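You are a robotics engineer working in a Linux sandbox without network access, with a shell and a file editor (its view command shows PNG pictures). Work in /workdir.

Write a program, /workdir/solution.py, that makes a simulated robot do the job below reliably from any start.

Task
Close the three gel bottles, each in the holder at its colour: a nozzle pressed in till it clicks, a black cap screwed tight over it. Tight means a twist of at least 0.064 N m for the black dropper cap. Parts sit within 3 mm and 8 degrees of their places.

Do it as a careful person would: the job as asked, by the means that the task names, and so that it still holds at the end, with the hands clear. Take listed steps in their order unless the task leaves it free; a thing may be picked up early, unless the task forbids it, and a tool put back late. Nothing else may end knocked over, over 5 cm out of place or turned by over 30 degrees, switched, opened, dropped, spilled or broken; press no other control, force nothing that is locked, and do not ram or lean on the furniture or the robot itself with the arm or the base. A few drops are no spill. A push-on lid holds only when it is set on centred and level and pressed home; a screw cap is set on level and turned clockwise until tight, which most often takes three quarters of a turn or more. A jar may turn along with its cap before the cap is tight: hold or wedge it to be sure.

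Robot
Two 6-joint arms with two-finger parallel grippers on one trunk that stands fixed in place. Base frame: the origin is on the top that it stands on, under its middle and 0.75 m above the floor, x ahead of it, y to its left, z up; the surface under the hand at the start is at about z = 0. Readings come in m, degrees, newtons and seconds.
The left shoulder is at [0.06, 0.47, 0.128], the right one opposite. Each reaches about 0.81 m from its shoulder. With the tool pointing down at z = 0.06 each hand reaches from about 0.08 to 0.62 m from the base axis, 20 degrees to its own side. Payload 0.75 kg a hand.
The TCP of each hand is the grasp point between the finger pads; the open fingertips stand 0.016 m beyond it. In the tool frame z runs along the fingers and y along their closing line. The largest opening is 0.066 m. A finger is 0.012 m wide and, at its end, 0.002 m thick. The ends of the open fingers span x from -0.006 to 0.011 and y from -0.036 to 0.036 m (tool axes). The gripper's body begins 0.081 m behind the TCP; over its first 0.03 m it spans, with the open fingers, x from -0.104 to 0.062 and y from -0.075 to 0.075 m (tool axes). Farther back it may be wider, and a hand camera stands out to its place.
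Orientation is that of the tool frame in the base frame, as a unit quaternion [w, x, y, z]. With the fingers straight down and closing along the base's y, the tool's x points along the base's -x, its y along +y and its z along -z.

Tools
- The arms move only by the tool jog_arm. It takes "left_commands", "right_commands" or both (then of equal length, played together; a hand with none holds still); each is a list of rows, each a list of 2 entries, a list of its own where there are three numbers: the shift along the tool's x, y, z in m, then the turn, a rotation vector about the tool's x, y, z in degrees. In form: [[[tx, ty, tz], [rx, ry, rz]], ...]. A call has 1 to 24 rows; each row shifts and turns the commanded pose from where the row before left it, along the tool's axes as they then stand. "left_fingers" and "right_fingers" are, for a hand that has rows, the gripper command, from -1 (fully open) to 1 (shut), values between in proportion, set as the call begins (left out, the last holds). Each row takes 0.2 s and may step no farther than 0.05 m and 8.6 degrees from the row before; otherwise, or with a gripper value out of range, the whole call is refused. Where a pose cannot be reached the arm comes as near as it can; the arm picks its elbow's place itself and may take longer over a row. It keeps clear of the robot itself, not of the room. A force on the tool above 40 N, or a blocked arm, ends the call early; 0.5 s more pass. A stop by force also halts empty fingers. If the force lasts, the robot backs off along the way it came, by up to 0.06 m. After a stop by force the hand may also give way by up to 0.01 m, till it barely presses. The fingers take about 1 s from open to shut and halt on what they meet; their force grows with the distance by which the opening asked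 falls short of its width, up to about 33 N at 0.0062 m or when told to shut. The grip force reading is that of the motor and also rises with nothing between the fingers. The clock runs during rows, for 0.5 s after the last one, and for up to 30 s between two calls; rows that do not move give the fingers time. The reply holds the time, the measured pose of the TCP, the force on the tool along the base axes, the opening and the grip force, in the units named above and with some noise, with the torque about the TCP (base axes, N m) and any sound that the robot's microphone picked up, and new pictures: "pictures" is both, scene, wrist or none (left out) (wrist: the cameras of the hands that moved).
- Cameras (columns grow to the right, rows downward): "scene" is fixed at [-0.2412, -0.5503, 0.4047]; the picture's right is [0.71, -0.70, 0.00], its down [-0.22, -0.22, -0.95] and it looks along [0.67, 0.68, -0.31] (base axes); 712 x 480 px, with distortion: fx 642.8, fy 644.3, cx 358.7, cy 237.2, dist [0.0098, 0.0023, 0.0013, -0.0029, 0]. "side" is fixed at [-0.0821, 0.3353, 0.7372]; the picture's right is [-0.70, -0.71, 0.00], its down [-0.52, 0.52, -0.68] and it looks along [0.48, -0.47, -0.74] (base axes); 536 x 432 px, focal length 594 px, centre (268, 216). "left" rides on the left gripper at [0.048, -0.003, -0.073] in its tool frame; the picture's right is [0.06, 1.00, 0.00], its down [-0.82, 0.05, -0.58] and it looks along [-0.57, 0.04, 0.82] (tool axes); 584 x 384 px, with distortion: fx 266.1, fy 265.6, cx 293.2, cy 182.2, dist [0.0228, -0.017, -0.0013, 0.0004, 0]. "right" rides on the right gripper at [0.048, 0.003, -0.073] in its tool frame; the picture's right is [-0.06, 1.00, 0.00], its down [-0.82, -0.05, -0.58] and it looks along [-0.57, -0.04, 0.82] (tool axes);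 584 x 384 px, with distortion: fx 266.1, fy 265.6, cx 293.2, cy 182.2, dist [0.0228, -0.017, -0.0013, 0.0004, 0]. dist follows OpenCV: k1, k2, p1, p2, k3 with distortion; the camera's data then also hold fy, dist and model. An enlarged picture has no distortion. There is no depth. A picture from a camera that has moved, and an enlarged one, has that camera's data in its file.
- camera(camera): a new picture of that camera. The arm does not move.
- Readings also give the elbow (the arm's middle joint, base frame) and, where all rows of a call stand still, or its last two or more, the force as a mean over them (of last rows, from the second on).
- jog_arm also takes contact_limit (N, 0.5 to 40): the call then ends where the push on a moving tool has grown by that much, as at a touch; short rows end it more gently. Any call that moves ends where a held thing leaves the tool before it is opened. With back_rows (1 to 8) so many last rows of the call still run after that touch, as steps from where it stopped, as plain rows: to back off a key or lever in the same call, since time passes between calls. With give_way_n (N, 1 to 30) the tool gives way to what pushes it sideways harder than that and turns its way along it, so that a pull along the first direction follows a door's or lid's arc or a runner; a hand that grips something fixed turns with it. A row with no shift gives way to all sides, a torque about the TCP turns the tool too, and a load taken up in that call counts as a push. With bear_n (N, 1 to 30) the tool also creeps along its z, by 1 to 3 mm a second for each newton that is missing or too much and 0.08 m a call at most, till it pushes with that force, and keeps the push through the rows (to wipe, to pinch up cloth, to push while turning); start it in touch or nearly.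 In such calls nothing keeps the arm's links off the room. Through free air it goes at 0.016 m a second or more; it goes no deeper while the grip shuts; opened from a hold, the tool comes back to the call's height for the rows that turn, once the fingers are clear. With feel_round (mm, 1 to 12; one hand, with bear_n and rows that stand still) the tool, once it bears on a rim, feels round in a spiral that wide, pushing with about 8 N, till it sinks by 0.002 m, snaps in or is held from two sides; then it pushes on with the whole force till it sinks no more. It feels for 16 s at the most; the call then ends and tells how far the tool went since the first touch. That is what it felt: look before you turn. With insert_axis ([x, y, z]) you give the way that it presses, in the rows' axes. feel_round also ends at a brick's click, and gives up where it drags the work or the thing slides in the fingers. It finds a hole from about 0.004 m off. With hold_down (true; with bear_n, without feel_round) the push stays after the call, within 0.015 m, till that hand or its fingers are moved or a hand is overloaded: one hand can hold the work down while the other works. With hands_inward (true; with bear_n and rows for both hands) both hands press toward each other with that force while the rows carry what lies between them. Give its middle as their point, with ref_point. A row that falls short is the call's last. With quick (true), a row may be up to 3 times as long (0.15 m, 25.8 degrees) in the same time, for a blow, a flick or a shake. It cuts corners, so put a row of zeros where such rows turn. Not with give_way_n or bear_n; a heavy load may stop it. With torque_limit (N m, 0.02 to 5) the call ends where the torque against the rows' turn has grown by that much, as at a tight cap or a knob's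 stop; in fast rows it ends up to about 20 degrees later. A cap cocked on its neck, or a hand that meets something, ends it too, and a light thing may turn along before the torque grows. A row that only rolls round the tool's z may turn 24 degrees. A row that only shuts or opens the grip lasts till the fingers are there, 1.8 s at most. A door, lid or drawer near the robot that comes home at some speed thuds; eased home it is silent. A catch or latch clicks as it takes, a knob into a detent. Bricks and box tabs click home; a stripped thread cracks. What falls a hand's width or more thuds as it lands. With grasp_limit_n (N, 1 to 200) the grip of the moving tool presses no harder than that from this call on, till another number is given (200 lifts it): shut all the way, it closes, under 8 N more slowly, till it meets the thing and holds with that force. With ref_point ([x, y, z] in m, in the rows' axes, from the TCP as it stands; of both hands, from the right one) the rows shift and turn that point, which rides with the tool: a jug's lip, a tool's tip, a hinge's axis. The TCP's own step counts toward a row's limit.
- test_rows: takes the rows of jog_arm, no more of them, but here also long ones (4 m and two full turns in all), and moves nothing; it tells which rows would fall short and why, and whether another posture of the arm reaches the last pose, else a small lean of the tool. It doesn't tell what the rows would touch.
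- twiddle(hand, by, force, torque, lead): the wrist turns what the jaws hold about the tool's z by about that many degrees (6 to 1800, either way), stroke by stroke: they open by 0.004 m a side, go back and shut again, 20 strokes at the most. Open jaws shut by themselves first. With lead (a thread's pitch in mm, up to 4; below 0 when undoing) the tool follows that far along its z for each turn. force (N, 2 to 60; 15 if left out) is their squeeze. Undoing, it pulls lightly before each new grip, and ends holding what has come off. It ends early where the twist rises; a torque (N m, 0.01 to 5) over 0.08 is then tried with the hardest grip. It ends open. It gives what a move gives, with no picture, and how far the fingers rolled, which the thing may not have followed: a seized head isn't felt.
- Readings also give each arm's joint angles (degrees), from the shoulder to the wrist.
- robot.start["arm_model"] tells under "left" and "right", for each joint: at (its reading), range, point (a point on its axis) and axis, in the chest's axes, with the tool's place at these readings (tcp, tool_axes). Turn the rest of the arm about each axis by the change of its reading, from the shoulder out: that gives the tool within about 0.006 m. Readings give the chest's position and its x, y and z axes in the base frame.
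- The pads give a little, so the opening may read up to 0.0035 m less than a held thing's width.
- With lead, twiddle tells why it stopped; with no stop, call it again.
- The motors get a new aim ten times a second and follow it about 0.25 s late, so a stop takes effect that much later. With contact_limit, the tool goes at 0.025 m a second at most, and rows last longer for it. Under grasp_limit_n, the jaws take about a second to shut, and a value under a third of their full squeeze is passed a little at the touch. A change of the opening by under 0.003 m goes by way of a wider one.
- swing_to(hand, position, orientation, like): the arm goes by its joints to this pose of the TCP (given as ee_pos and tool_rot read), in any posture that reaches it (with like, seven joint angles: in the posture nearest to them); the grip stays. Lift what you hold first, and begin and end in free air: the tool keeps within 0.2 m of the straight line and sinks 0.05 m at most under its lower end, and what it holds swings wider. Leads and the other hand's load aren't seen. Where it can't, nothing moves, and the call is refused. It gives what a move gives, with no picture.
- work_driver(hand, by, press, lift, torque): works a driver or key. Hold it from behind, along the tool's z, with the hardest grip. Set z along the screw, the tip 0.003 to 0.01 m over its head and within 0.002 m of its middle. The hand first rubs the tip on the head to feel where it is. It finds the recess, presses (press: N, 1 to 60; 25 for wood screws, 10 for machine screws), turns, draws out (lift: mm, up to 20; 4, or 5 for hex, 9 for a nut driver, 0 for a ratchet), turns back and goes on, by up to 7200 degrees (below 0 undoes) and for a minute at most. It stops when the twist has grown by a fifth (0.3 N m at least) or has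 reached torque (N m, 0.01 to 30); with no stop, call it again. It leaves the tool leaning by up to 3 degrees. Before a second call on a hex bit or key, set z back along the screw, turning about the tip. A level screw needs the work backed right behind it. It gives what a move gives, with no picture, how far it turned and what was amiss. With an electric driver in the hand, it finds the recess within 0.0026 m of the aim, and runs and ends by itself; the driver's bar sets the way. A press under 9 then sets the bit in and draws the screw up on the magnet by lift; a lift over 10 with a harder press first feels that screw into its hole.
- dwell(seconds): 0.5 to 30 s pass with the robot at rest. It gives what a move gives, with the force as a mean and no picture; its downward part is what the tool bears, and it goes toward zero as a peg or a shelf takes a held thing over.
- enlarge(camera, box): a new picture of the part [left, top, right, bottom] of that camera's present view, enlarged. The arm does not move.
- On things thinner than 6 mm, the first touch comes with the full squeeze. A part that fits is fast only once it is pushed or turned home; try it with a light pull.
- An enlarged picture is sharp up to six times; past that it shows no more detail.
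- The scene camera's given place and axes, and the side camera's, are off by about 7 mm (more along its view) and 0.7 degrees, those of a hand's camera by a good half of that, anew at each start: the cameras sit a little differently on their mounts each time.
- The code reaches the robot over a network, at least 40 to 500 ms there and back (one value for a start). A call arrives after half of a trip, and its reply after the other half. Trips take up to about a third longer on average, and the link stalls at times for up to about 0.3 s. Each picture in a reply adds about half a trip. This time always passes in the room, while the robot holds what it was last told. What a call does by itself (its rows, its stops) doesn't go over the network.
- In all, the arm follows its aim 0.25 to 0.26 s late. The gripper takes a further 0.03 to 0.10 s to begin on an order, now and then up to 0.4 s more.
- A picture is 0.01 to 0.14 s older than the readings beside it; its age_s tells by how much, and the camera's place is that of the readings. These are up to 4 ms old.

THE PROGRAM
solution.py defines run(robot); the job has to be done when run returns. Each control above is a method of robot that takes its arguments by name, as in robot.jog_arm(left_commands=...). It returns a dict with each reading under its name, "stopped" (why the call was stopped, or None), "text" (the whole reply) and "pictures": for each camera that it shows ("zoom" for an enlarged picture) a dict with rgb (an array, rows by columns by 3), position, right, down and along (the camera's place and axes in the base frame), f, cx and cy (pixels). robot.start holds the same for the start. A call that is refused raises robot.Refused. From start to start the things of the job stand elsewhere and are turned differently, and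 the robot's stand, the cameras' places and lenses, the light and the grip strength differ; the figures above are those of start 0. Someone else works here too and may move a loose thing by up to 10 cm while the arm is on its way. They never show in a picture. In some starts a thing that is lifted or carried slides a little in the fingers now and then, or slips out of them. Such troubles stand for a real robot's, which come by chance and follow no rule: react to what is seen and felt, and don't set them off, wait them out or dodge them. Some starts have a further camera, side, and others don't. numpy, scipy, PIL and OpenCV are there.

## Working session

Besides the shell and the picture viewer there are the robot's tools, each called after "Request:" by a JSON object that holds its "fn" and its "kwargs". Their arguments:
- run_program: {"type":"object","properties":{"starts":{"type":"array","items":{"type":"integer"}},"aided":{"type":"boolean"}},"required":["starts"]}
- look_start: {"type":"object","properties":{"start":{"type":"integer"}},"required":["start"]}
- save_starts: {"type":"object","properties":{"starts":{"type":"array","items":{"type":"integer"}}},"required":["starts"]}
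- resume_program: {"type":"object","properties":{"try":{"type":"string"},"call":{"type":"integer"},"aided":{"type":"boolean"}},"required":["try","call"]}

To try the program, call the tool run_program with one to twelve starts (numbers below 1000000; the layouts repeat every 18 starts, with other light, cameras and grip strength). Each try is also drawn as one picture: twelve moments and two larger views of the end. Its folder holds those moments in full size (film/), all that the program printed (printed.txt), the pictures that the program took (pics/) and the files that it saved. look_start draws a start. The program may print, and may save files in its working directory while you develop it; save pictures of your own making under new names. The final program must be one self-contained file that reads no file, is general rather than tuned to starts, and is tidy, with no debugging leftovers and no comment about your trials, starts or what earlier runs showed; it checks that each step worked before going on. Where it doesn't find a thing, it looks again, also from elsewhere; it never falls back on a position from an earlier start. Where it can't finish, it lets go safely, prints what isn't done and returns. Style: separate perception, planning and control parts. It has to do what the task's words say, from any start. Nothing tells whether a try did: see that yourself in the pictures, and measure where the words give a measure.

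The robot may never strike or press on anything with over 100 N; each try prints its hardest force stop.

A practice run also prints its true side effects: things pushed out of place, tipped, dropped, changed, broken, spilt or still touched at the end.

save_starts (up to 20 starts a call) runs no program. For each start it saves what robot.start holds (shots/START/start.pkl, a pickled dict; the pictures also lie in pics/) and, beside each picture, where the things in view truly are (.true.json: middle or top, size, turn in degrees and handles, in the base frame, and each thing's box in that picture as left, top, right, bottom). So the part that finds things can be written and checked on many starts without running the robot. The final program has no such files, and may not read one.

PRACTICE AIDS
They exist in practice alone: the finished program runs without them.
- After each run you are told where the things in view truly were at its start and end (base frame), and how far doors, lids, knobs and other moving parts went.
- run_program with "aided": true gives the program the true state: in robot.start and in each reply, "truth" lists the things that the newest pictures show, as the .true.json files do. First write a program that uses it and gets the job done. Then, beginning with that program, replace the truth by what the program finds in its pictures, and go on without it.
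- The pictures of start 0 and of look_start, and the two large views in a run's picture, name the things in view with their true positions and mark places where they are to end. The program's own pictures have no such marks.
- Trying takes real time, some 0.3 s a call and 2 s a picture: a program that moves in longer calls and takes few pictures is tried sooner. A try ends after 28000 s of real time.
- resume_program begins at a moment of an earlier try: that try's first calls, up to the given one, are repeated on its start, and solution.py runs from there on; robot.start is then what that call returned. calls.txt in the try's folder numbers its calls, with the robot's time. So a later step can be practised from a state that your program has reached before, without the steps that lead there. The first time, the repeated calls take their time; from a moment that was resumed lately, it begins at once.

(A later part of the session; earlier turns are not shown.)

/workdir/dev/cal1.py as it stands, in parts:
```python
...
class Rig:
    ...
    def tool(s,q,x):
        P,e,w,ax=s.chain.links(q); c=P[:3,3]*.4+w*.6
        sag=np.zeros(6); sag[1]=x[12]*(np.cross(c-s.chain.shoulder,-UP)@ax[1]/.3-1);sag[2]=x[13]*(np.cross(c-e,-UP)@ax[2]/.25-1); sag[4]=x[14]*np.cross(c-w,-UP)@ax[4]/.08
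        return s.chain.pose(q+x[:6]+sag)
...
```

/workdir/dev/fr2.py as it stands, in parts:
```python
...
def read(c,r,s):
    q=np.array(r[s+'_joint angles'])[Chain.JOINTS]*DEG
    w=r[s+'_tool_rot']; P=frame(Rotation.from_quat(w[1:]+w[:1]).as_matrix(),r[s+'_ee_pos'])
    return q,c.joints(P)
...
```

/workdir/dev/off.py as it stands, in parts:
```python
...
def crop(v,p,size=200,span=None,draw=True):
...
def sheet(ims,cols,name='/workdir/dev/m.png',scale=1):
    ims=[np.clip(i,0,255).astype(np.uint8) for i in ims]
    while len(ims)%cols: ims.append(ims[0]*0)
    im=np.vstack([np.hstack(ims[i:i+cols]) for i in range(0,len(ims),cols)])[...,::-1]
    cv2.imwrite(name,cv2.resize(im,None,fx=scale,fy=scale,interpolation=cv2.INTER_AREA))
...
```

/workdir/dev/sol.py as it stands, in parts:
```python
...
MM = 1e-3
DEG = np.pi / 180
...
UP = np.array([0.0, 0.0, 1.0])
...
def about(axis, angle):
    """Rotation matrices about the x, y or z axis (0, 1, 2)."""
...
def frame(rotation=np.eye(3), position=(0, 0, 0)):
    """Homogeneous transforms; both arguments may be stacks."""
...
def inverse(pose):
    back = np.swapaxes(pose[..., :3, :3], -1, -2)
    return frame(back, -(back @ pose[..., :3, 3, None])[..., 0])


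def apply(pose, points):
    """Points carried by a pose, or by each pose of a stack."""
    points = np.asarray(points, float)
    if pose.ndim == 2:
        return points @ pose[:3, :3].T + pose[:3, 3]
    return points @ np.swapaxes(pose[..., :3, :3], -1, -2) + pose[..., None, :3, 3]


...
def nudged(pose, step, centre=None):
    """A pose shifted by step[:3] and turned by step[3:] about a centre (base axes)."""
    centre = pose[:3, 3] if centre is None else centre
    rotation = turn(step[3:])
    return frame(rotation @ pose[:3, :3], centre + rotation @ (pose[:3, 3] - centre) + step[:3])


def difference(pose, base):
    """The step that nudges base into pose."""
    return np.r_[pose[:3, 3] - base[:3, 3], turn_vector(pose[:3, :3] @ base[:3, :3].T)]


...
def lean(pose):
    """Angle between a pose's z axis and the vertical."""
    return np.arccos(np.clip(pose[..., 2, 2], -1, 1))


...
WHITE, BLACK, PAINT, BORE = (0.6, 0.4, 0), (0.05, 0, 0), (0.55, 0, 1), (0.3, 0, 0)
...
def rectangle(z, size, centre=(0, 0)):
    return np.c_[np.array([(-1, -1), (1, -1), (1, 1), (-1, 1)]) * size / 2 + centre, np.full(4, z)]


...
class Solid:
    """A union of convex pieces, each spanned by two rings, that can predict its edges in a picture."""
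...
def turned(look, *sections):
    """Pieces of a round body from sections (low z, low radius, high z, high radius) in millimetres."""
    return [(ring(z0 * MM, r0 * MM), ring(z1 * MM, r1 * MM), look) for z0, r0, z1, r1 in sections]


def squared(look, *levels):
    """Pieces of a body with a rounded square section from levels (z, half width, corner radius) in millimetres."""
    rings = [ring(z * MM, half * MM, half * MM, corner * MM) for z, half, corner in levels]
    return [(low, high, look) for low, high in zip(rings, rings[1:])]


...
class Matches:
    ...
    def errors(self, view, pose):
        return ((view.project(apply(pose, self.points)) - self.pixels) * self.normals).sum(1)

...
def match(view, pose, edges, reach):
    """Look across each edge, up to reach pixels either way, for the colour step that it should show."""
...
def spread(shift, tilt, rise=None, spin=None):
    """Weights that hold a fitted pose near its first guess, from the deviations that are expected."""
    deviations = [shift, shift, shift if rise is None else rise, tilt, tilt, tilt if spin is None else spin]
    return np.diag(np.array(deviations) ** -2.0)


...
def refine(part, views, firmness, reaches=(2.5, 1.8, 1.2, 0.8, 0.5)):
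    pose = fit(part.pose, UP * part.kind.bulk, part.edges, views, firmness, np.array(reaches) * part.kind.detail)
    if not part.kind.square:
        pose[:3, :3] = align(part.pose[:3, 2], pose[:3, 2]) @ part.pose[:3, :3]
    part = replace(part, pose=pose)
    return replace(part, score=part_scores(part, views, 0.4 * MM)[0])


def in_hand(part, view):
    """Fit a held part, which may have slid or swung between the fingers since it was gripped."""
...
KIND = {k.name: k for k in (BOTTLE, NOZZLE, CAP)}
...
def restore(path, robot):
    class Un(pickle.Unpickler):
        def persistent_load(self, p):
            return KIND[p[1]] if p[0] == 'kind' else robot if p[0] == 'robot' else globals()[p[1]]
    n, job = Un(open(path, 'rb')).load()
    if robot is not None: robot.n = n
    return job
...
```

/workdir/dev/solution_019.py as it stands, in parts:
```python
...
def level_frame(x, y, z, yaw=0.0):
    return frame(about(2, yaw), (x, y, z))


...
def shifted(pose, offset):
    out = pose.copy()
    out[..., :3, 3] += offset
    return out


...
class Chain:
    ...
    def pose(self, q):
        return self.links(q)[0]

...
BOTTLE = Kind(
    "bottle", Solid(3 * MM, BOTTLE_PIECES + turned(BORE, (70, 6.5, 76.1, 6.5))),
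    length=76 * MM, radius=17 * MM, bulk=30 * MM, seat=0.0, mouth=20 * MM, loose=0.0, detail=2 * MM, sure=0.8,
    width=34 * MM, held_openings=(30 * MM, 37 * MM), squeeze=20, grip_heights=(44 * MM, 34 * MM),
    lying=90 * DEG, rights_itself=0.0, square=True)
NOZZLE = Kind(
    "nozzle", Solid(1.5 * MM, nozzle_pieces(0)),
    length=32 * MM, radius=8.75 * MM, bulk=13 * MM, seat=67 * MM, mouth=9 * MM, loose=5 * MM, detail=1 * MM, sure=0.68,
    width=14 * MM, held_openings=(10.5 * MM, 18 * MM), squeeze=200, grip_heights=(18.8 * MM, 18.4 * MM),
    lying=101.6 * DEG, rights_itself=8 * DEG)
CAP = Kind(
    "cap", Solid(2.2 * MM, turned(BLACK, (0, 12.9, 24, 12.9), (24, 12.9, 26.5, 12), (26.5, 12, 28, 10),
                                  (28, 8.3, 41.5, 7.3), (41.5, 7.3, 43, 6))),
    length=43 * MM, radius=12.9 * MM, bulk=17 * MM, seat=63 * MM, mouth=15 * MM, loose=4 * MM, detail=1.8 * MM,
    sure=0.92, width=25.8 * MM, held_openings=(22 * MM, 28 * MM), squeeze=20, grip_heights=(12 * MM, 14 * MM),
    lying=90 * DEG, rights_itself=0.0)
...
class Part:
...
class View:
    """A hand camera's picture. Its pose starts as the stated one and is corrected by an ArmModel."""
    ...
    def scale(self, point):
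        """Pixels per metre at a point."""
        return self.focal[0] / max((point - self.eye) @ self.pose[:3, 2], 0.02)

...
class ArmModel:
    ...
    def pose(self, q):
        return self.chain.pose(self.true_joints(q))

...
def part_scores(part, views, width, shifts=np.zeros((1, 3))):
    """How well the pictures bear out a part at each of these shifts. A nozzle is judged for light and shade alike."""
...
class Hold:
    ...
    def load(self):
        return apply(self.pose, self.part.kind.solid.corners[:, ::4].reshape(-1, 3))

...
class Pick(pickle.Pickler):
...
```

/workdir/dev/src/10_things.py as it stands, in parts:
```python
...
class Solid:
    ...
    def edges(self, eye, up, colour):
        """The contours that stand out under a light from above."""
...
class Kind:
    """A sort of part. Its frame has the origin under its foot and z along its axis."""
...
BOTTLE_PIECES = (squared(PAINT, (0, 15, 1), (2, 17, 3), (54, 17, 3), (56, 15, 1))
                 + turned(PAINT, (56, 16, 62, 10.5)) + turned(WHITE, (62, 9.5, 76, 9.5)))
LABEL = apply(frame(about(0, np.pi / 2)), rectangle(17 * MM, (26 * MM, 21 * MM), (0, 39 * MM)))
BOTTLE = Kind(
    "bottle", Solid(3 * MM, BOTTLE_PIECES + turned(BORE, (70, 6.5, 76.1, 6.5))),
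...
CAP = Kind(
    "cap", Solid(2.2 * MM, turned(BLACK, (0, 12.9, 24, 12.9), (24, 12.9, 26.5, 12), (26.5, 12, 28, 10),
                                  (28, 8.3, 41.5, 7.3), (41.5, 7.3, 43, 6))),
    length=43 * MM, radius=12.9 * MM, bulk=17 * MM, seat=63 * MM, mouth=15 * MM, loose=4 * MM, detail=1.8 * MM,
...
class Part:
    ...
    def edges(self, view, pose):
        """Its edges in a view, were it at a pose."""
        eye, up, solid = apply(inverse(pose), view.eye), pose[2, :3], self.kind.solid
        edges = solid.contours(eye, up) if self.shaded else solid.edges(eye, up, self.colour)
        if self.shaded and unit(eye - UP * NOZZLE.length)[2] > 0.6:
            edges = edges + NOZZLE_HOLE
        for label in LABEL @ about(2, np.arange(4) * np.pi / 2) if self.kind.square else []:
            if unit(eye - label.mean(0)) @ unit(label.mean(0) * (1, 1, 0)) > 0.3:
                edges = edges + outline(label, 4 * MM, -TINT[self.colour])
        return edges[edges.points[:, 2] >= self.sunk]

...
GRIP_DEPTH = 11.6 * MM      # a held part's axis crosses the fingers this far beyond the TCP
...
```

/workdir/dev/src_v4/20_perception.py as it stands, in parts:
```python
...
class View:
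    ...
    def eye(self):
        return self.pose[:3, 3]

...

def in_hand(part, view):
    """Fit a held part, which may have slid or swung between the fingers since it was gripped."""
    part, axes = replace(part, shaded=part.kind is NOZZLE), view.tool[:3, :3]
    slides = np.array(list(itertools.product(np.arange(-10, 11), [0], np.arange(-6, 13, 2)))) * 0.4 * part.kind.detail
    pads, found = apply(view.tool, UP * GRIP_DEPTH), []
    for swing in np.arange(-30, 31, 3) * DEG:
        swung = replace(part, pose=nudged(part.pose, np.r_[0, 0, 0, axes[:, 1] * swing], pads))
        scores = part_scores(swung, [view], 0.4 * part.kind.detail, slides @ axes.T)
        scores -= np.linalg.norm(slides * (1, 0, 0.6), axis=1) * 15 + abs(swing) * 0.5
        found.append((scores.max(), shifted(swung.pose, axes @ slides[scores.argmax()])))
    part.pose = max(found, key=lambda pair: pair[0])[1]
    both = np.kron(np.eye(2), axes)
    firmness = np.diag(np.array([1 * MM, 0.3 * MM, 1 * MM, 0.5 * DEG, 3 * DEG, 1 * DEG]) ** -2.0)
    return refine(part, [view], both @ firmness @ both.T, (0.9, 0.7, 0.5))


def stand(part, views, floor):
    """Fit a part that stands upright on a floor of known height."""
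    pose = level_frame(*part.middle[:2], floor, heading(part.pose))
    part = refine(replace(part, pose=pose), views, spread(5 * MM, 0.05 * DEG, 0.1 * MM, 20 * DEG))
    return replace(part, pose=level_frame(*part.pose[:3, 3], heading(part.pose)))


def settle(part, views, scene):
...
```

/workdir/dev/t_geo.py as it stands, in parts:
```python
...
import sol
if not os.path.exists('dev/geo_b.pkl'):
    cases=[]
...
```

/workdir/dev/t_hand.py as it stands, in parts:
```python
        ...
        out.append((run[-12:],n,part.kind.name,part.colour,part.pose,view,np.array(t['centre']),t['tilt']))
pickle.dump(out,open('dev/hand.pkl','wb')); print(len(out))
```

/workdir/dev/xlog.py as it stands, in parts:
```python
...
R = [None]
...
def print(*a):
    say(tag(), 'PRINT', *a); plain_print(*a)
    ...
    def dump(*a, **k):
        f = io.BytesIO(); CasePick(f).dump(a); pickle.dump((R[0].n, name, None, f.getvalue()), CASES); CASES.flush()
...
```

View /workdir/dev/m.png

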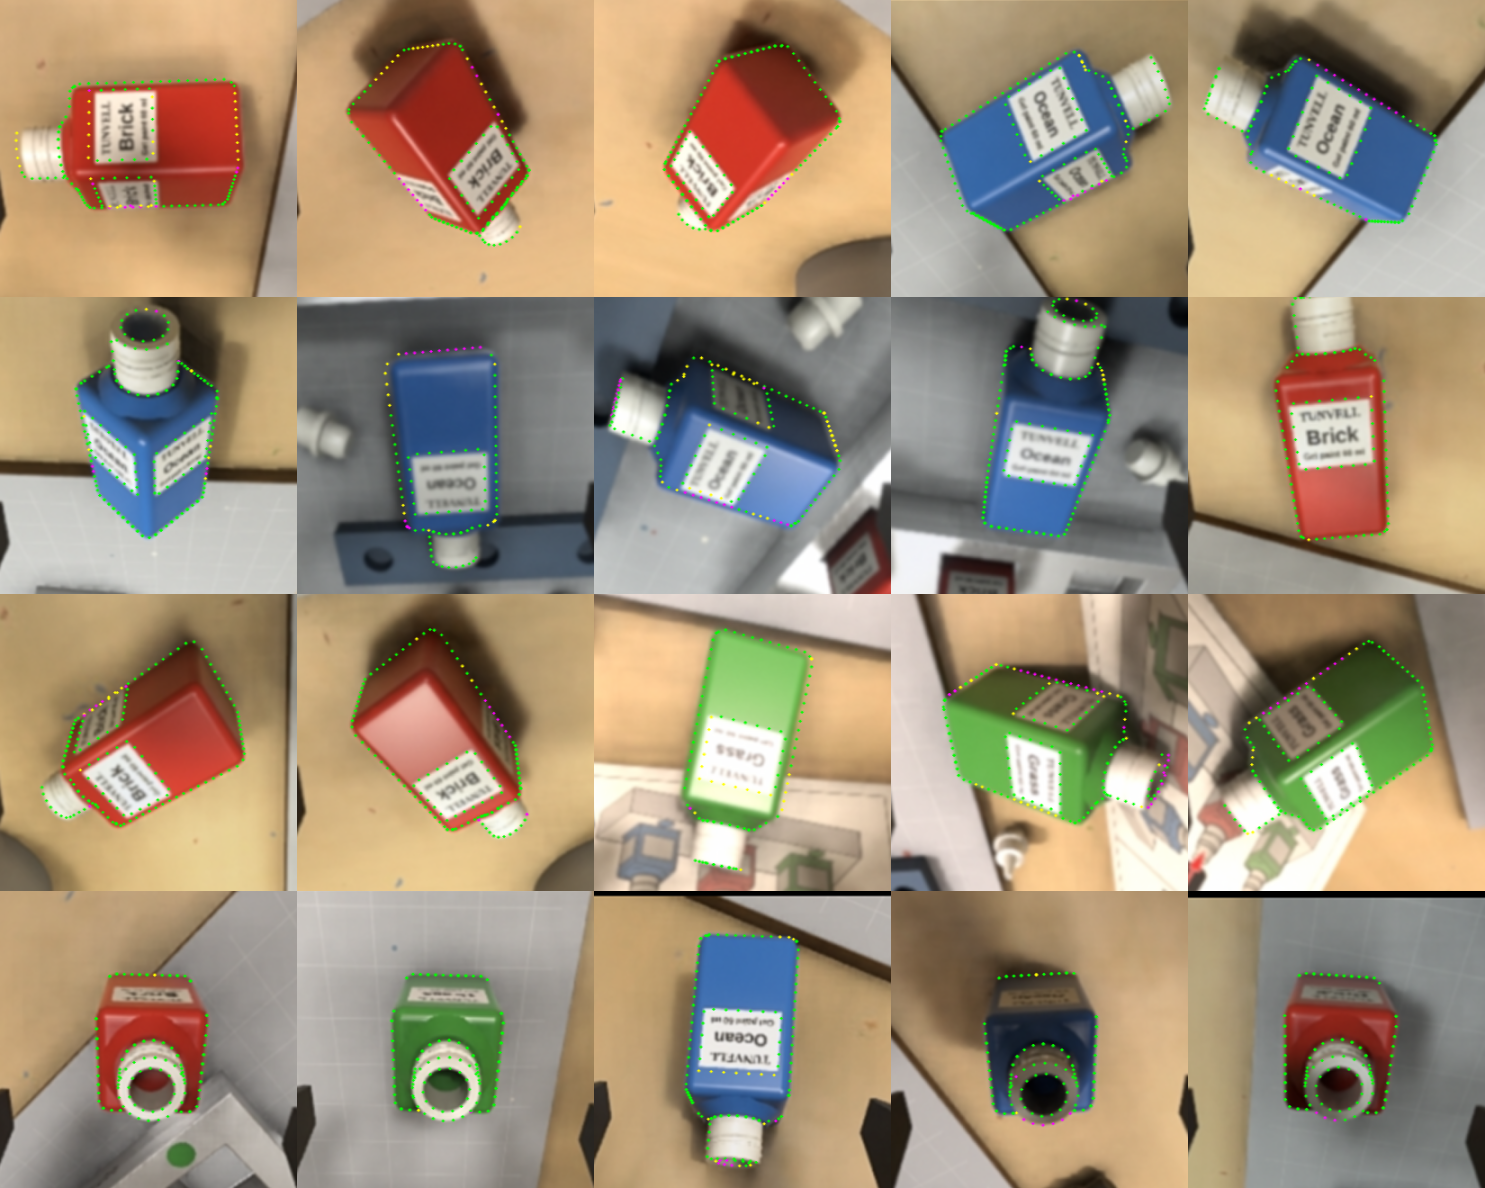

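```bash
cd /workdir && sed -i 's/^BOTTLE_PIECES = (squared.*/BOTTLE_PIECES = (squared(PAINT, (0, 15, 1.6), (2, 17, 3.6), (54, 17, 3.6), (56, 15, 1.6))/; s/+ turned(PAINT, (56, 16, 62, 10.5)) + turned(WHITE, (62, 9.5, 76, 9.5)))/+ turned(PAINT, (56, 15.5, 61.5, 9.5)) + turned(WHITE, (61.5, 9.5, 76, 9.5)))/; s/(26 \* MM, 21 \* MM), (0, 39 \* MM)/(25.6 * MM, 21 * MM), (0, 38.5 * MM)/' dev/src/10_things.py && python3 dev/build.py && cat > dev/t.py <<'E'
from off import *
cases=restore('dev/geo_b.pkl',None)
for i in (0,1,3,6,7,13,14):
    p,v=cases[i]; out=[]
    for it in range(8):
        q=refine(p,[v],spread(1*MM,2*DEG),(1,.7,.5)); out.append(f"{q.score:.2f}/{np.linalg.norm(difference(q.pose,p.pose)[:3])*1000:.1f}"); p=q
    print(i,*out)
p,v=cases[0]
E=p.edges(v,p.pose); m=match(v,p.pose,E,3); print(np.round(m.errors(v,p.pose),1)); print(m.weights.round(1))
E
OMP_NUM_THREADS=1 python3 dev/t.py
```

```text
0 0.70/2.0 0.74/0.7 0.76/0.2 0.76/0.1 0.76/0.0 0.76/0.0 0.76/0.0 0.76/0.0
1 0.50/1.0 0.52/0.8 0.52/0.1 0.52/0.2 0.52/0.0 0.52/0.2 0.52/0.1 0.52/0.1
3 0.85/0.8 0.84/0.1 0.84/0.1 0.84/0.1 0.84/0.0 0.84/0.0 0.84/0.0 0.84/0.0
6 0.87/3.7 0.87/1.0 0.87/0.2 0.87/0.1 0.87/0.1 0.87/0.0 0.87/0.0 0.87/0.1
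7 0.73/0.8 0.73/0.0 0.73/0.1 0.73/0.1 0.73/0.1 0.73/0.0 0.73/0.1 0.73/0.1
13 0.67/0.7 0.66/0.3 0.66/0.1 0.66/0.1 0.65/0.0 0.65/0.1 0.65/0.0 0.65/0.1
14 0.70/1.5 0.72/0.4 0.72/0.1 0.72/0.1 0.72/0.0 0.72/0.0 0.72/0.0 0.72/0.1
[ 2.3  1.2  0.8  0.5  0.1 -0.1 -0.9 -1.1 -0.3  1.6  1.6  1.1  1.2  0.7  0.2 -0.3 -0.1 -0.6 -1.1  0.  -1.1 -2.6 -1.5  0.  -1.1 -2.6 -2.7 -2.7 -2.8 -2.8 -2.6 -2.6 -2.6
 -2.4  0.   0.   0.   0.   3.1 -0.  -2.2 -2.4 -0.2 -0.3 -0.3 -0.3 -0.3  0.   0.1  0.1  0.1  0.1  0.2  0.4  0.5  0.5  0.5  0.6  0.9 -1.2 -0.2  0.5  2.4  3.2 -1.4  0.
 -2.1 -1.5  2.7  1.1  1.   1.   1.2  1.   1.3  1.4  1.1  1.7  1.6  1.8 -3.1  0.4 -1.4  1.1  1.   1.   1.2  1.   1.3  1.4  1.1 -0.1 -0.3  0.1  0.1  0.3 -0.1 -0.4  0.
 -0.  -0.2 -0.8  0.   1.7  1.5  1.5  1.4  1.2  1.1  2.   2.3  2.3  2.3  2.3  2.2 -1.2 -1.  -0.7 -0.5 -0.1  0.2 -0.8  0.  -2.   0.5  0.   0.6  0.8  0.9  1.2  0.   0.
  0.   0.   0.   0.   0.   0.   0.  -1.3 -0.8  0.1  0.9  1.6  0.9  1.2  0.9  1.9  1.5]
[ 1.   1.   1.   1.   1.   1.   1.   1.   1.   1.   1.   1.   1.   1.   1.   1.   1.   1.   1.   0.   1.   1.   1.   0.   1.   1.   1.   1.   1.   1.   1.   1.   1.
  1.   0.   0.   0.   0.   0.2  0.2  1.   1.   1.   1.   1.   1.   1.   1.   1.   1.   1.   1.   1.   1.   1.   1.   1.   1.   1.   1.   1.   1.   1.   1.   0.3  0.
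  1.   1.   1.   1.   1.   1.   1.   1.   1.   1.   1.   1.   1.   1.   1.   1.   1.   1.   1.   1.   1.   1.   1.   1.   1.   1.   1.   1.   1.   1.   1.   1.  -0.
  1.   1.   1.   1.   1.   1.   1.   1.   1.   1.   1.   1.   1.   1.   1.   1.   1.   1.   1.   1.   1.   1.   1.   0.   1.   0.3  0.   1.   1.   1.   1.  -0.  -0.
  0.   0.   0.   0.  -0.   0.  -0.   0.2  1.   1.   1.   1.   0.4  0.7  0.7  0.6  0.8]
```

```bash
cd /workdir && cat > solution.py <<'E'
import numpy as np, pickle
def run(robot):
    out=[]
    for cam in ('scene','side'):
        if cam not in robot.start['pictures']: continue
        p=robot.start['pictures'][cam]; R=np.array([p[k] for k in ('right','down','along')])
        for t in robot.start['truth']:
            if 'gel bottle' in t['name'] or 'cap' in t['name'] or 'nozzle' in t['name']:
                x=R@(np.array(t['centre'])-p['position']); u=p['f']*x[:2]/x[2]+(p['cx'],p['cy'])
                h,w=p['rgb'].shape[:2]; a,b=w/12,h/12
                if not(a<u[0]<w-a and b<u[1]<h-b): continue
                r=robot.enlarge(camera=cam,box=[int(u[0]-a),int(u[1]-b),int(u[0]+a),int(u[1]+b)])
                out.append((cam,t,r['pictures']['zoom']))
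    pickle.dump(out,open('zoom.pkl','wb'))
E
```

```text
(no output)
```

Request:
{"fn": "run_program", "kwargs": {"starts": [9], "aided": true}}

```text
start 9: the program ran to its end; ended at 10 s after 18 calls; force stops 0; side effects: none; picture: runs/020_start9/film.png
truly, at the start (base frame, m): bottle holder middle [0.226, 0.009, 0.022], turned 27.0 degrees; green gel bottle middle [0.324, 0.241, 0.047], turned 171.0 degrees; red gel bottle middle [0.07, 0.147, 0.022], turned -85.0 degrees; blue gel bottle middle [0.267, 0.267, 0.047], turned -89.0 degrees; dropper nozzle middle [0.377, 0.134, 0.025], turned 35.0 degrees; dropper nozzle middle [0.366, 0.055, 0.025], turned 152.0 degrees; dropper nozzle middle [0.368, -0.008, 0.025], turned 65.0 degrees; black dropper cap middle [0.075, -0.051, 0.022], turned -14.0 degrees; black dropper cap middle [0.265, -0.143, 0.031], turned -89.0 degrees; black dropper cap middle [0.298, -0.097, 0.031], turned -122.0 degrees; leaflet middle [0.517, 0.117, 0.133], turned -92.0 degrees; grey project board middle [0.261, 0.062, 0.011], turned -89.0 degrees
truly, at the end (base frame, m): bottle holder middle [0.226, 0.009, 0.022], turned 27.0 degrees; green gel bottle middle [0.324, 0.241, 0.047], turned 171.0 degrees; red gel bottle middle [0.07, 0.147, 0.022], turned -85.0 degrees; blue gel bottle middle [0.267, 0.267, 0.047], turned -89.0 degrees; dropper nozzle middle [0.377, 0.134, 0.025], turned 35.0 degrees; dropper nozzle middle [0.366, 0.055, 0.025], turned 152.0 degrees; dropper nozzle middle [0.368, -0.008, 0.025], turned 65.0 degrees; black dropper cap middle [0.075, -0.051, 0.022], turned -14.0 degrees; black dropper cap middle [0.265, -0.143, 0.031], turned -89.0 degrees; black dropper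 cap middle [0.298, -0.097, 0.031], turned -122.0 degrees; leaflet middle [0.517, 0.117, 0.133], turned -92.0 degrees; grey project board middle [0.261, 0.062, 0.011], turned -89.0 degrees
```

```bash
cd /workdir && cp dev/solution_019.py solution.py && cat > dev/t.py <<'E'
from off import *
Z=pickle.load(open('runs/020_start9/zoom.pkl','rb')); ims=[]; cases=[]
for cam,t,p in Z:
    r={'pictures':{'left':p},'left_opening':0,'left_tool_rot':[1,0,0,0],'left_ee_pos':[0,0,0]}
    v=View(r,'left'); k=BOTTLE if 'gel' in t['name'] else CAP if 'cap' in t['name'] else NOZZLE
    if t['tilt']: continue
    part=Part(k,t['name'].split()[0] if k is BOTTLE else None,level_frame(*t['centre'][:2],t['foot_top_z'][0],t['yaw']*DEG))
    right,down=v.pose[:3,0],v.pose[:3,1]; S=np.array([right*a+down*b for a in np.arange(-25,25,.7) for b in np.arange(-25,25,.7)])*MM
    sc=part_scores(part,[v],.7*MM,S); part.pose=shifted(part.pose,S[sc.argmax()]); part=refine(part,[v],spread(3*MM,.5*DEG,spin=3*DEG),(.8,.5,.3,.2))
    print(cam,k.name,round(part.score,2),v.scale(part.middle)/1000,v.image.shape)
    cases.append((part,v))
    if cam=='scene': ims.append(crop(v,part,500,k.length*.6))
with open('dev/geo_z.pkl','wb') as f: Pick(f).dump((0,cases))
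sheet(ims[:6],3)
E
OMP_NUM_THREADS=1 python3 dev/t.py
```

```text
scene bottle 0.85 3.4565185491699935 (481, 712, 3)
scene bottle 0.88 3.46126971063496 (481, 712, 3)
scene nozzle 0.82 3.6052097086244403 (481, 712, 3)
scene nozzle 0.83 3.8376404209980417 (481, 712, 3)
scene nozzle 0.84 4.026505257125902 (481, 712, 3)
scene cap 0.94 4.972068199552678 (481, 712, 3)
scene cap 0.72 4.826572281771101 (481, 712, 3)
scene cap 0.81 4.536587669635876 (481, 712, 3)
side bottle 0.95 1.8928922127156982 (432, 536, 3)
side bottle 0.95 1.9197204903447793 (432, 536, 3)
side nozzle 0.85 1.9412123304497046 (432, 536, 3)
side nozzle 0.8 1.9887179883085189 (432, 536, 3)
side nozzle 0.84 2.049051605247953 (432, 536, 3)
side cap 0.95 2.2905724569691137 (432, 536, 3)
side cap 0.7 2.2359371566029123 (432, 536, 3)
side cap 0.84 2.1728656939209223 (432, 536, 3)
```

View /workdir/dev/m.png

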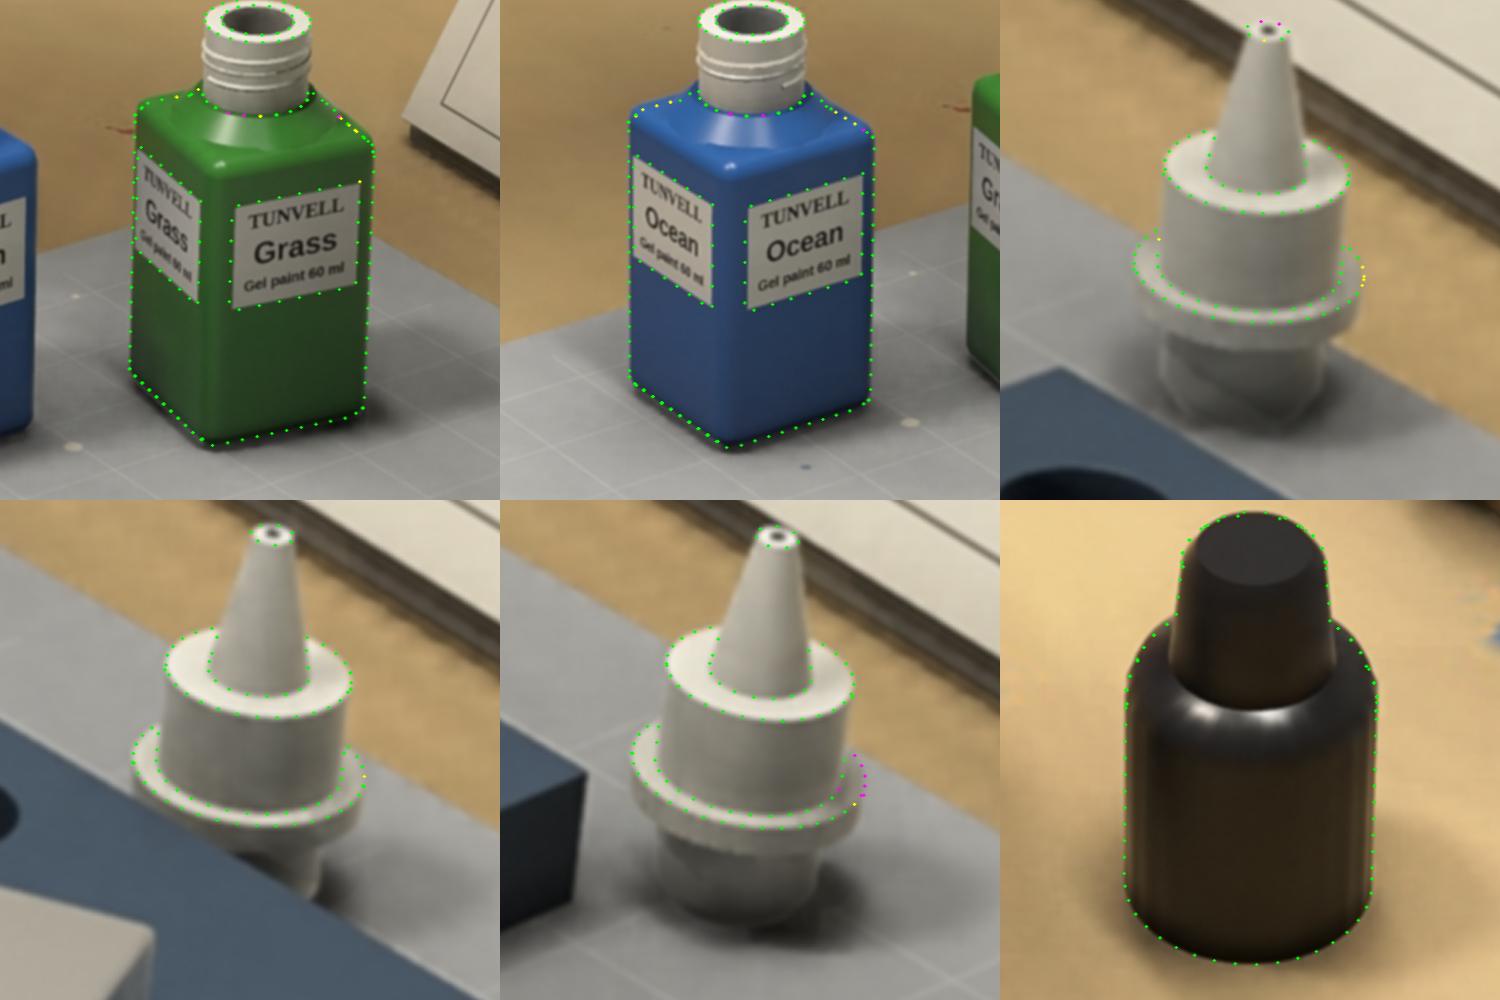

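```bash
cd /workdir && cat > dev/t_geo.py <<'E'
from off import *
import sol
Z=restore('dev/geo_z.pkl',None)
def build_b(P):
    r,c,z1,s0,s1,zs,n,lw,l0,l1,ct=P
    pieces=squared(PAINT,(0,17-c,max(r-c,.3)),(c,17,r),(z1-ct,17,r),(z1,17-ct,max(r-ct,.3)))+turned(PAINT,(z1,s0,zs,s1))+turned(WHITE,(zs,n,76,n))
    BOTTLE.solid=Solid(1.5*MM,pieces+turned(BORE,(70,6.5,76.1,6.5)))
    sol.LABEL=apply(frame(about(0,np.pi/2)),rectangle(17*MM,(lw*MM,(l1-l0)*MM),(0,(l0+l1)/2*MM)))
def build_c(P):
    r,z1,z2,r2,z3,r3,k0,z4,k1,k2=P
    CAP.solid=Solid(1*MM,turned(BLACK,(0,r,z1,r),(z1,r,z2,r2),(z2,r2,z3,r3),(z3,k0,z4,k1),(z4,k1,43,k2)))
for kind,build,P in ((BOTTLE,build_b,[3.6,2,56.5,15.5,10.5,62,9.5,25.6,28,49,2.]),(CAP,build_c,[12.9,24,26.5,12,28,10,8.3,41.5,7.3,6])):
    cases=[c for c in Z if c[0].kind is kind and c[0].score>.8]; P=np.array(P)
    def score(P):
        build(P); e=[]
        for p,v in cases:
            m=match(v,p.pose,p.edges(v,p.pose),max(2,1*MM*v.scale(p.middle))); e+=list(np.minimum(np.abs(m.errors(v,p.pose))/v.scale(p.middle)*1000,.6)[m.weights>.5])
        return -np.mean(e)
    for it in range(4):
        build(P)
        for p,v in cases: p.pose=refine(p,[v],spread(3*MM,.5*DEG,spin=3*DEG),(.5,.3,.2)).pose
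        best=score(P)
        for i in range(len(P)):
            for d in np.array([.4,-.4,.15,-.15]):
                for _ in range(4):
                    Q=P.copy(); Q[i]+=d; s=score(Q)
                    if s>best+2e-4: P,best=Q,s
                    else: break
        print(it,P,round(best,3),flush=True)
E
OMP_NUM_THREADS=1 python3 dev/t_geo.py
```

```text
0 [ 3.75  2.   57.45 15.1  11.05 62.    9.5  25.6  28.4  48.6   2.  ] -0.099
1 [ 3.75  2.   57.45 14.7  11.05 62.    9.5  25.2  28.4  48.6   2.  ] -0.095
2 [ 3.75  2.   57.45 14.7  11.05 62.    9.5  25.2  28.4  48.6   2.  ] -0.095
3 [ 3.9   2.   57.45 14.7  11.05 62.    9.5  25.2  28.4  48.6   2.  ] -0.094
0 [12.9  24.8  27.15 12.   28.   10.    8.45 40.95  7.3   6.  ] -0.076
1 [12.9  24.95 27.15 12.   28.   10.    8.45 40.95  7.3   6.  ] -0.07
2 [12.9  24.95 27.15 12.   28.   10.    8.45 40.95  7.3   6.  ] -0.07
3 [12.9  25.1  27.15 12.   28.   10.    8.45 40.95  7.3   6.  ] -0.069
```

```bash
cd /workdir && cat > dev/t.py <<'E'
from off import *
C=pickle.load(open('dev/hand.pkl','rb')); ims=[]
for run,n,k,col,pose,view,tc,tilt in C:
    if (run[-3:],n) in [('913',529),('913',531),('916',188),('914',192),('730',206),('904',275),('913',557),('727',308)]:
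        view.image=view.image.astype(np.float32); part=Part(KIND[k],col,pose); out=in_hand(part,view)
        ims+=[crop(view,replace(part,shaded=True),370,.022,False),crop(view,replace(part,shaded=True),370,.022,[out])]; print(run,n,out.score)
sheet(ims,4)
E
OMP_NUM_THREADS=1 python3 dev/t.py
```

```text
017_start727 308 0.6890641318312348
017_start730 206 0.8295622940179063
019_start904 275 0.7015251319910564
019_start913 529 0.720145111861282
019_start913 531 0.6747281743067943
019_start913 557 0.9010355841085828
019_start914 192 0.5350064767685015
019_start916 188 0.6785457471657699
```

View /workdir/dev/m.png

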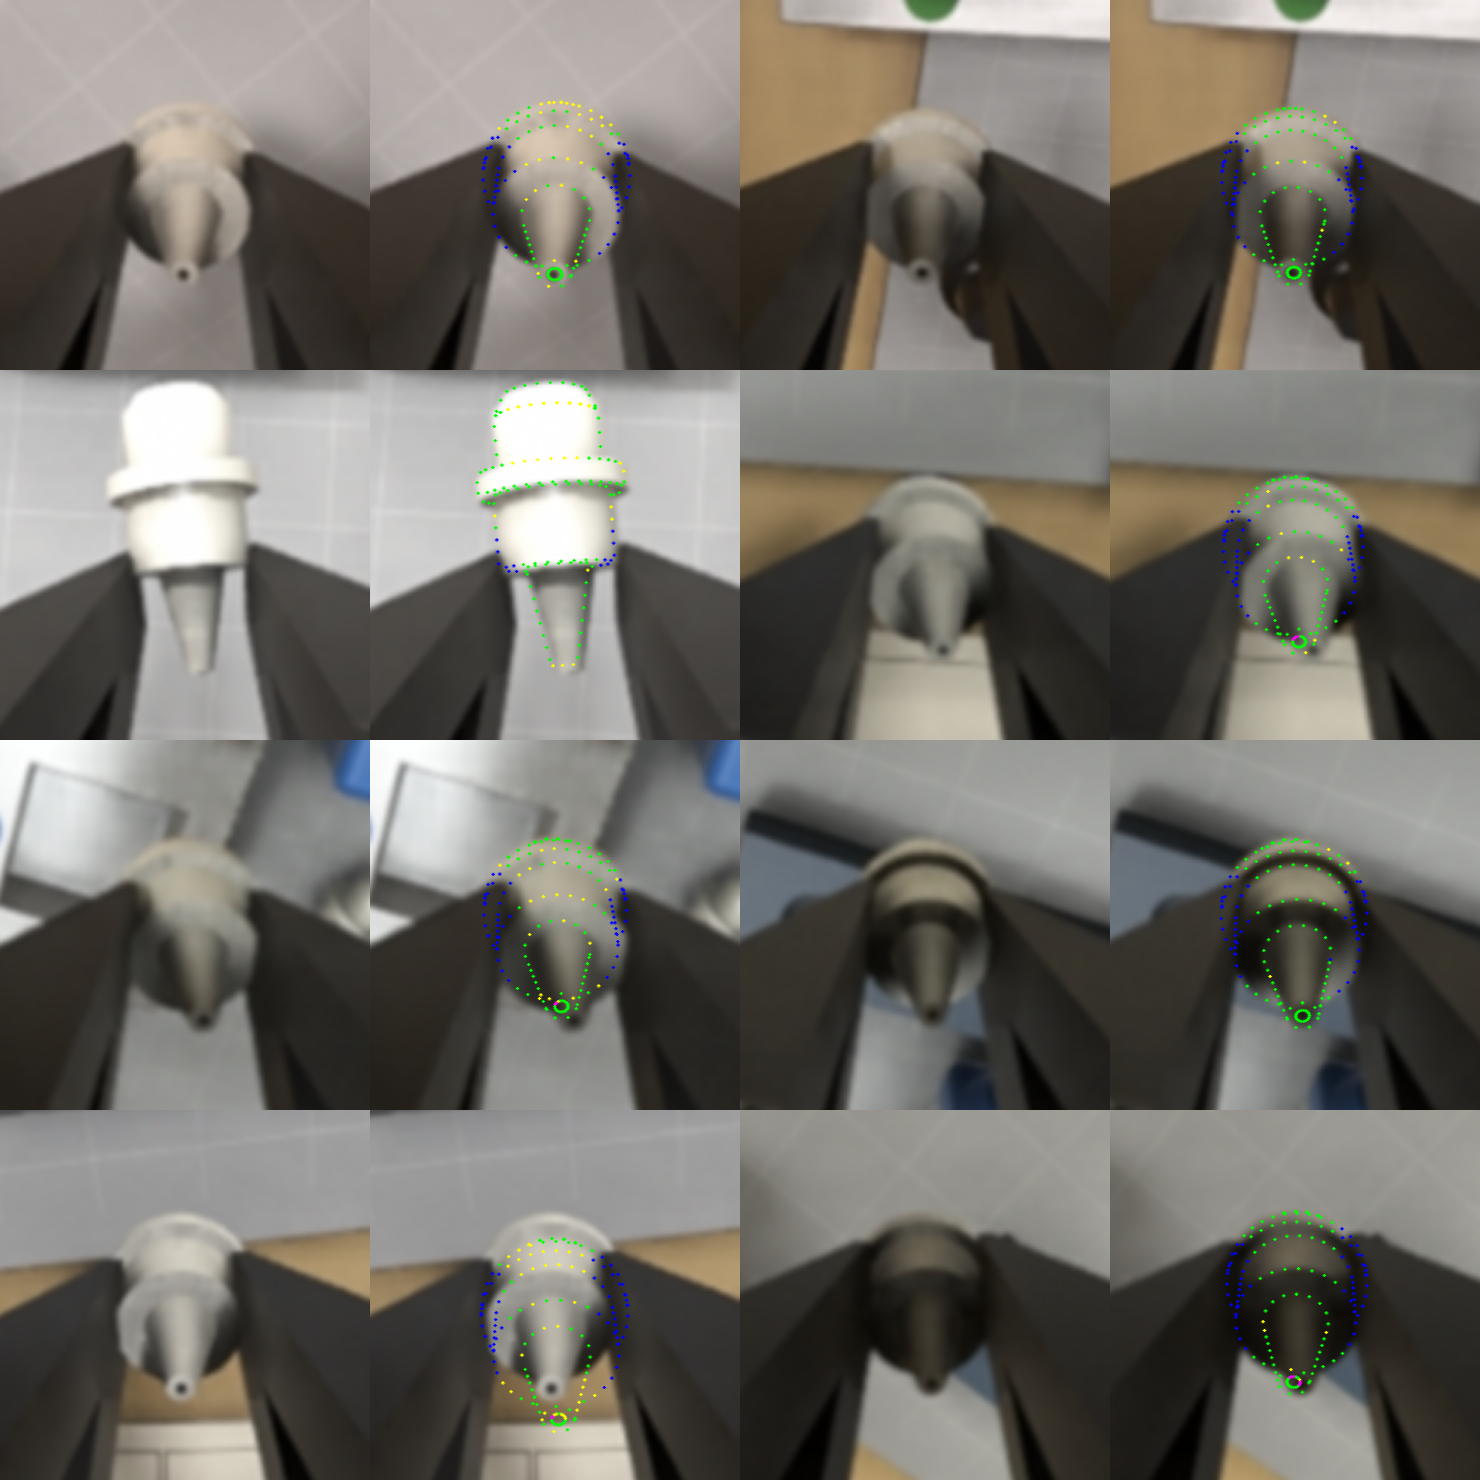

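```bash
cd /workdir && python3 - <<'E'
import re
p='dev/src/10_things.py'; s=open(p).read()
a=s.index('BOTTLE_PIECES ='); b=s.index('BOTTLE = Kind(')
s=s[:a]+'''BOTTLE_PIECES = (squared(PAINT, (0, 15, 1.9), (2, 17, 3.9), (55.4, 17, 3.9), (57.4, 15, 1.9))
                 + turned(PAINT, (57.4, 14.7, 62, 11)) + turned(WHITE, (62, 9.5, 76, 9.5)))
LABELS = apply(frame(about(2, np.arange(4) * np.pi / 2) @ about(0, np.pi / 2)),
               rectangle(17 * MM, (25.2 * MM, 20.2 * MM), (0, 38.5 * MM)))
'''+s[b:]
s=s.replace("for label in LABEL @ about(2, np.arange(4) * np.pi / 2) if self.kind.square else []:","for label in LABELS if self.kind.square else []:")
s=s.replace('''(0, 12.9, 24, 12.9), (24, 12.9, 26.5, 12), (26.5, 12, 28, 10),
                                  (28, 8.3, 41.5, 7.3), (41.5, 7.3, 43, 6))''','''(0, 12.9, 25, 12.9), (25, 12.9, 27.1, 12), (27.1, 12, 28, 10),
                                  (28, 8.45, 41, 7.3), (41, 7.3, 43, 6))''')
open(p,'w').write(s)
p='dev/src/20_perception.py'; s=open(p).read()
a=s.index('def in_hand('); b=s.index('def stand(')
s=s[:a]+'''def in_hand(part, view):
    """Fit a held part, which may have swung or slid between the fingers, most likely downward."""
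    part, axes = replace(part, shaded=part.kind is NOZZLE), view.tool[:3, :3]
    pads, grain = apply(view.tool, UP * GRIP_DEPTH), 0.4 * part.kind.detail
    slides = np.array(list(itertools.product(np.arange(-10, 11), [0], np.arange(-8, 19, 2)))) @ axes.T * grain

    def oddness(pose, shifts=np.zeros((1, 3))):
        x, y, z = (apply(pose @ inverse(part.pose), pads) - pads + shifts).T
        return (25 * np.hypot(x, y) + np.maximum(20 * z, -6 * z)
                + 0.4 * np.linalg.norm(difference(pose, part.pose)[3:]))

    found = []
    for cant, swing in np.array(list(itertools.product((-3, 0, 3), range(-30, 31, 3)))) * DEG:
        swung = replace(part, pose=nudged(part.pose, np.r_[0, 0, 0, axes @ (cant, swing, 0)], pads))
        scores = part_scores(swung, [view], grain, slides) - oddness(swung.pose, slides)
        found.append(replace(swung, pose=shifted(swung.pose, slides[scores.argmax()]), score=scores.max()))
    both = np.kron(np.eye(2), axes)
    firmness = both @ np.diag(np.array([1 * MM, 0.5 * MM, 1 * MM, 2 * DEG, 3 * DEG, 1 * DEG]) ** -2.0) @ both.T
    fits = [refine(guess, [view], firmness, (0.9, 0.7, 0.5)) for guess in sorted(found, key=lambda p: -p.score)[:6]]
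    return max(fits, key=lambda fitted: fitted.score - oddness(fitted.pose)[0])


'''+s[b:]
open(p,'w').write(s)
E
python3 dev/build.py; cat > dev/t_hand2.py <<'E'
from off import *
C=pickle.load(open('dev/hand.pkl','rb')); E={}; t0=time.process_time(); last=None
for run,n,k,col,pose,view,tc,tilt in C:
    if len(sys.argv)>1 and k not in sys.argv: continue
    view.image=view.image.astype(np.float32); part=Part(KIND[k],col,pose); B=inverse(view.tool)
    if last and last[0]==run and n-last[1]<5 and last[2]==k: part.pose=view.tool@last[3]
    out=in_hand(part,view); mid=UP*part.kind.length/2; last=(run,n,k,B@out.pose)
    prior,fitd,true=apply(B@part.pose,mid)*1000,apply(B@out.pose,mid)*1000,apply(B,tc)*1000
    view.image=None; ez=(apply(out.pose,mid)-tc)[2]*1000; straight_=np.pi-lean(view.tool)<.15
    if straight_: E.setdefault(k,[]).append((ez,out.score,lean(out.pose)/DEG-tilt))
    if straight_ and abs(ez-{'cap':1,'bottle':0,'nozzle':.5}[k])>2.2 or out.score<.68:
        print(run,n,k,'ez',ez.round(1),'true-prior',(true-prior).round(1),'fit-prior',(fitd-prior).round(1),'tilt true/prior/fit',tilt,(lean(part.pose)/DEG).round(),(lean(out.pose)/DEG).round(),round(out.score,2))
for k,e in E.items(): print(k,len(e),'mean',np.mean(e,0),'sd',np.std(e,0),'min',np.min(e,0),'max',np.max(e,0))
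print(time.process_time()-t0)
E
OMP_NUM_THREADS=1 python3 dev/t_hand2.py
```

```text
017_start727 263 nozzle ez 0.6 true-prior [2.6 0.5 0.9] fit-prior [-0.1  0.3  0.1] tilt true/prior/fit 101 101.0 101.0 0.62
017_start730 54 bottle ez 2.5 true-prior [ 1.8 -2.6  4.3] fit-prior [0.2 0.3 1.9] tilt true/prior/fit 1 0.0 1.0 0.83
017_start730 118 bottle ez 2.5 true-prior [ 3.2  2.2 11.1] fit-prior [-0.1  0.1  8.7] tilt true/prior/fit 1 0.0 0.0 0.73
017_start730 206 nozzle ez 3.4 true-prior [ 0.7 -3.7  3.8] fit-prior [-0.8  0.2  0.4] tilt true/prior/fit 4 0.0 3.0 0.84
019_start902 258 nozzle ez 2.7 true-prior [-5.6  4.4  1. ] fit-prior [-0.  -0.1 -1.8] tilt true/prior/fit 1 1.0 1.0 0.85
019_start914 253 cap ez -2.3 true-prior [ 1.8  3.  -0.9] fit-prior [-0.9 -0.   1.3] tilt true/prior/fit 1 2.0 4.0 0.89
bottle 111 mean [0.63 0.82 0.22] sd [0.63 0.07 0.54] min [-0.93  0.68 -0.72] max [2.49 0.95 3.54]
nozzle 96 mean [0.52 0.84 0.12] sd [0.78 0.06 0.81] min [-1.56  0.62 -1.57] max [3.44 0.93 2.27]
cap 110 mean [1.03 0.87 0.36] sd [0.79 0.03 0.62] min [-2.25  0.75 -1.25] max [2.83 0.9  2.9 ]
560.6031379249999
```

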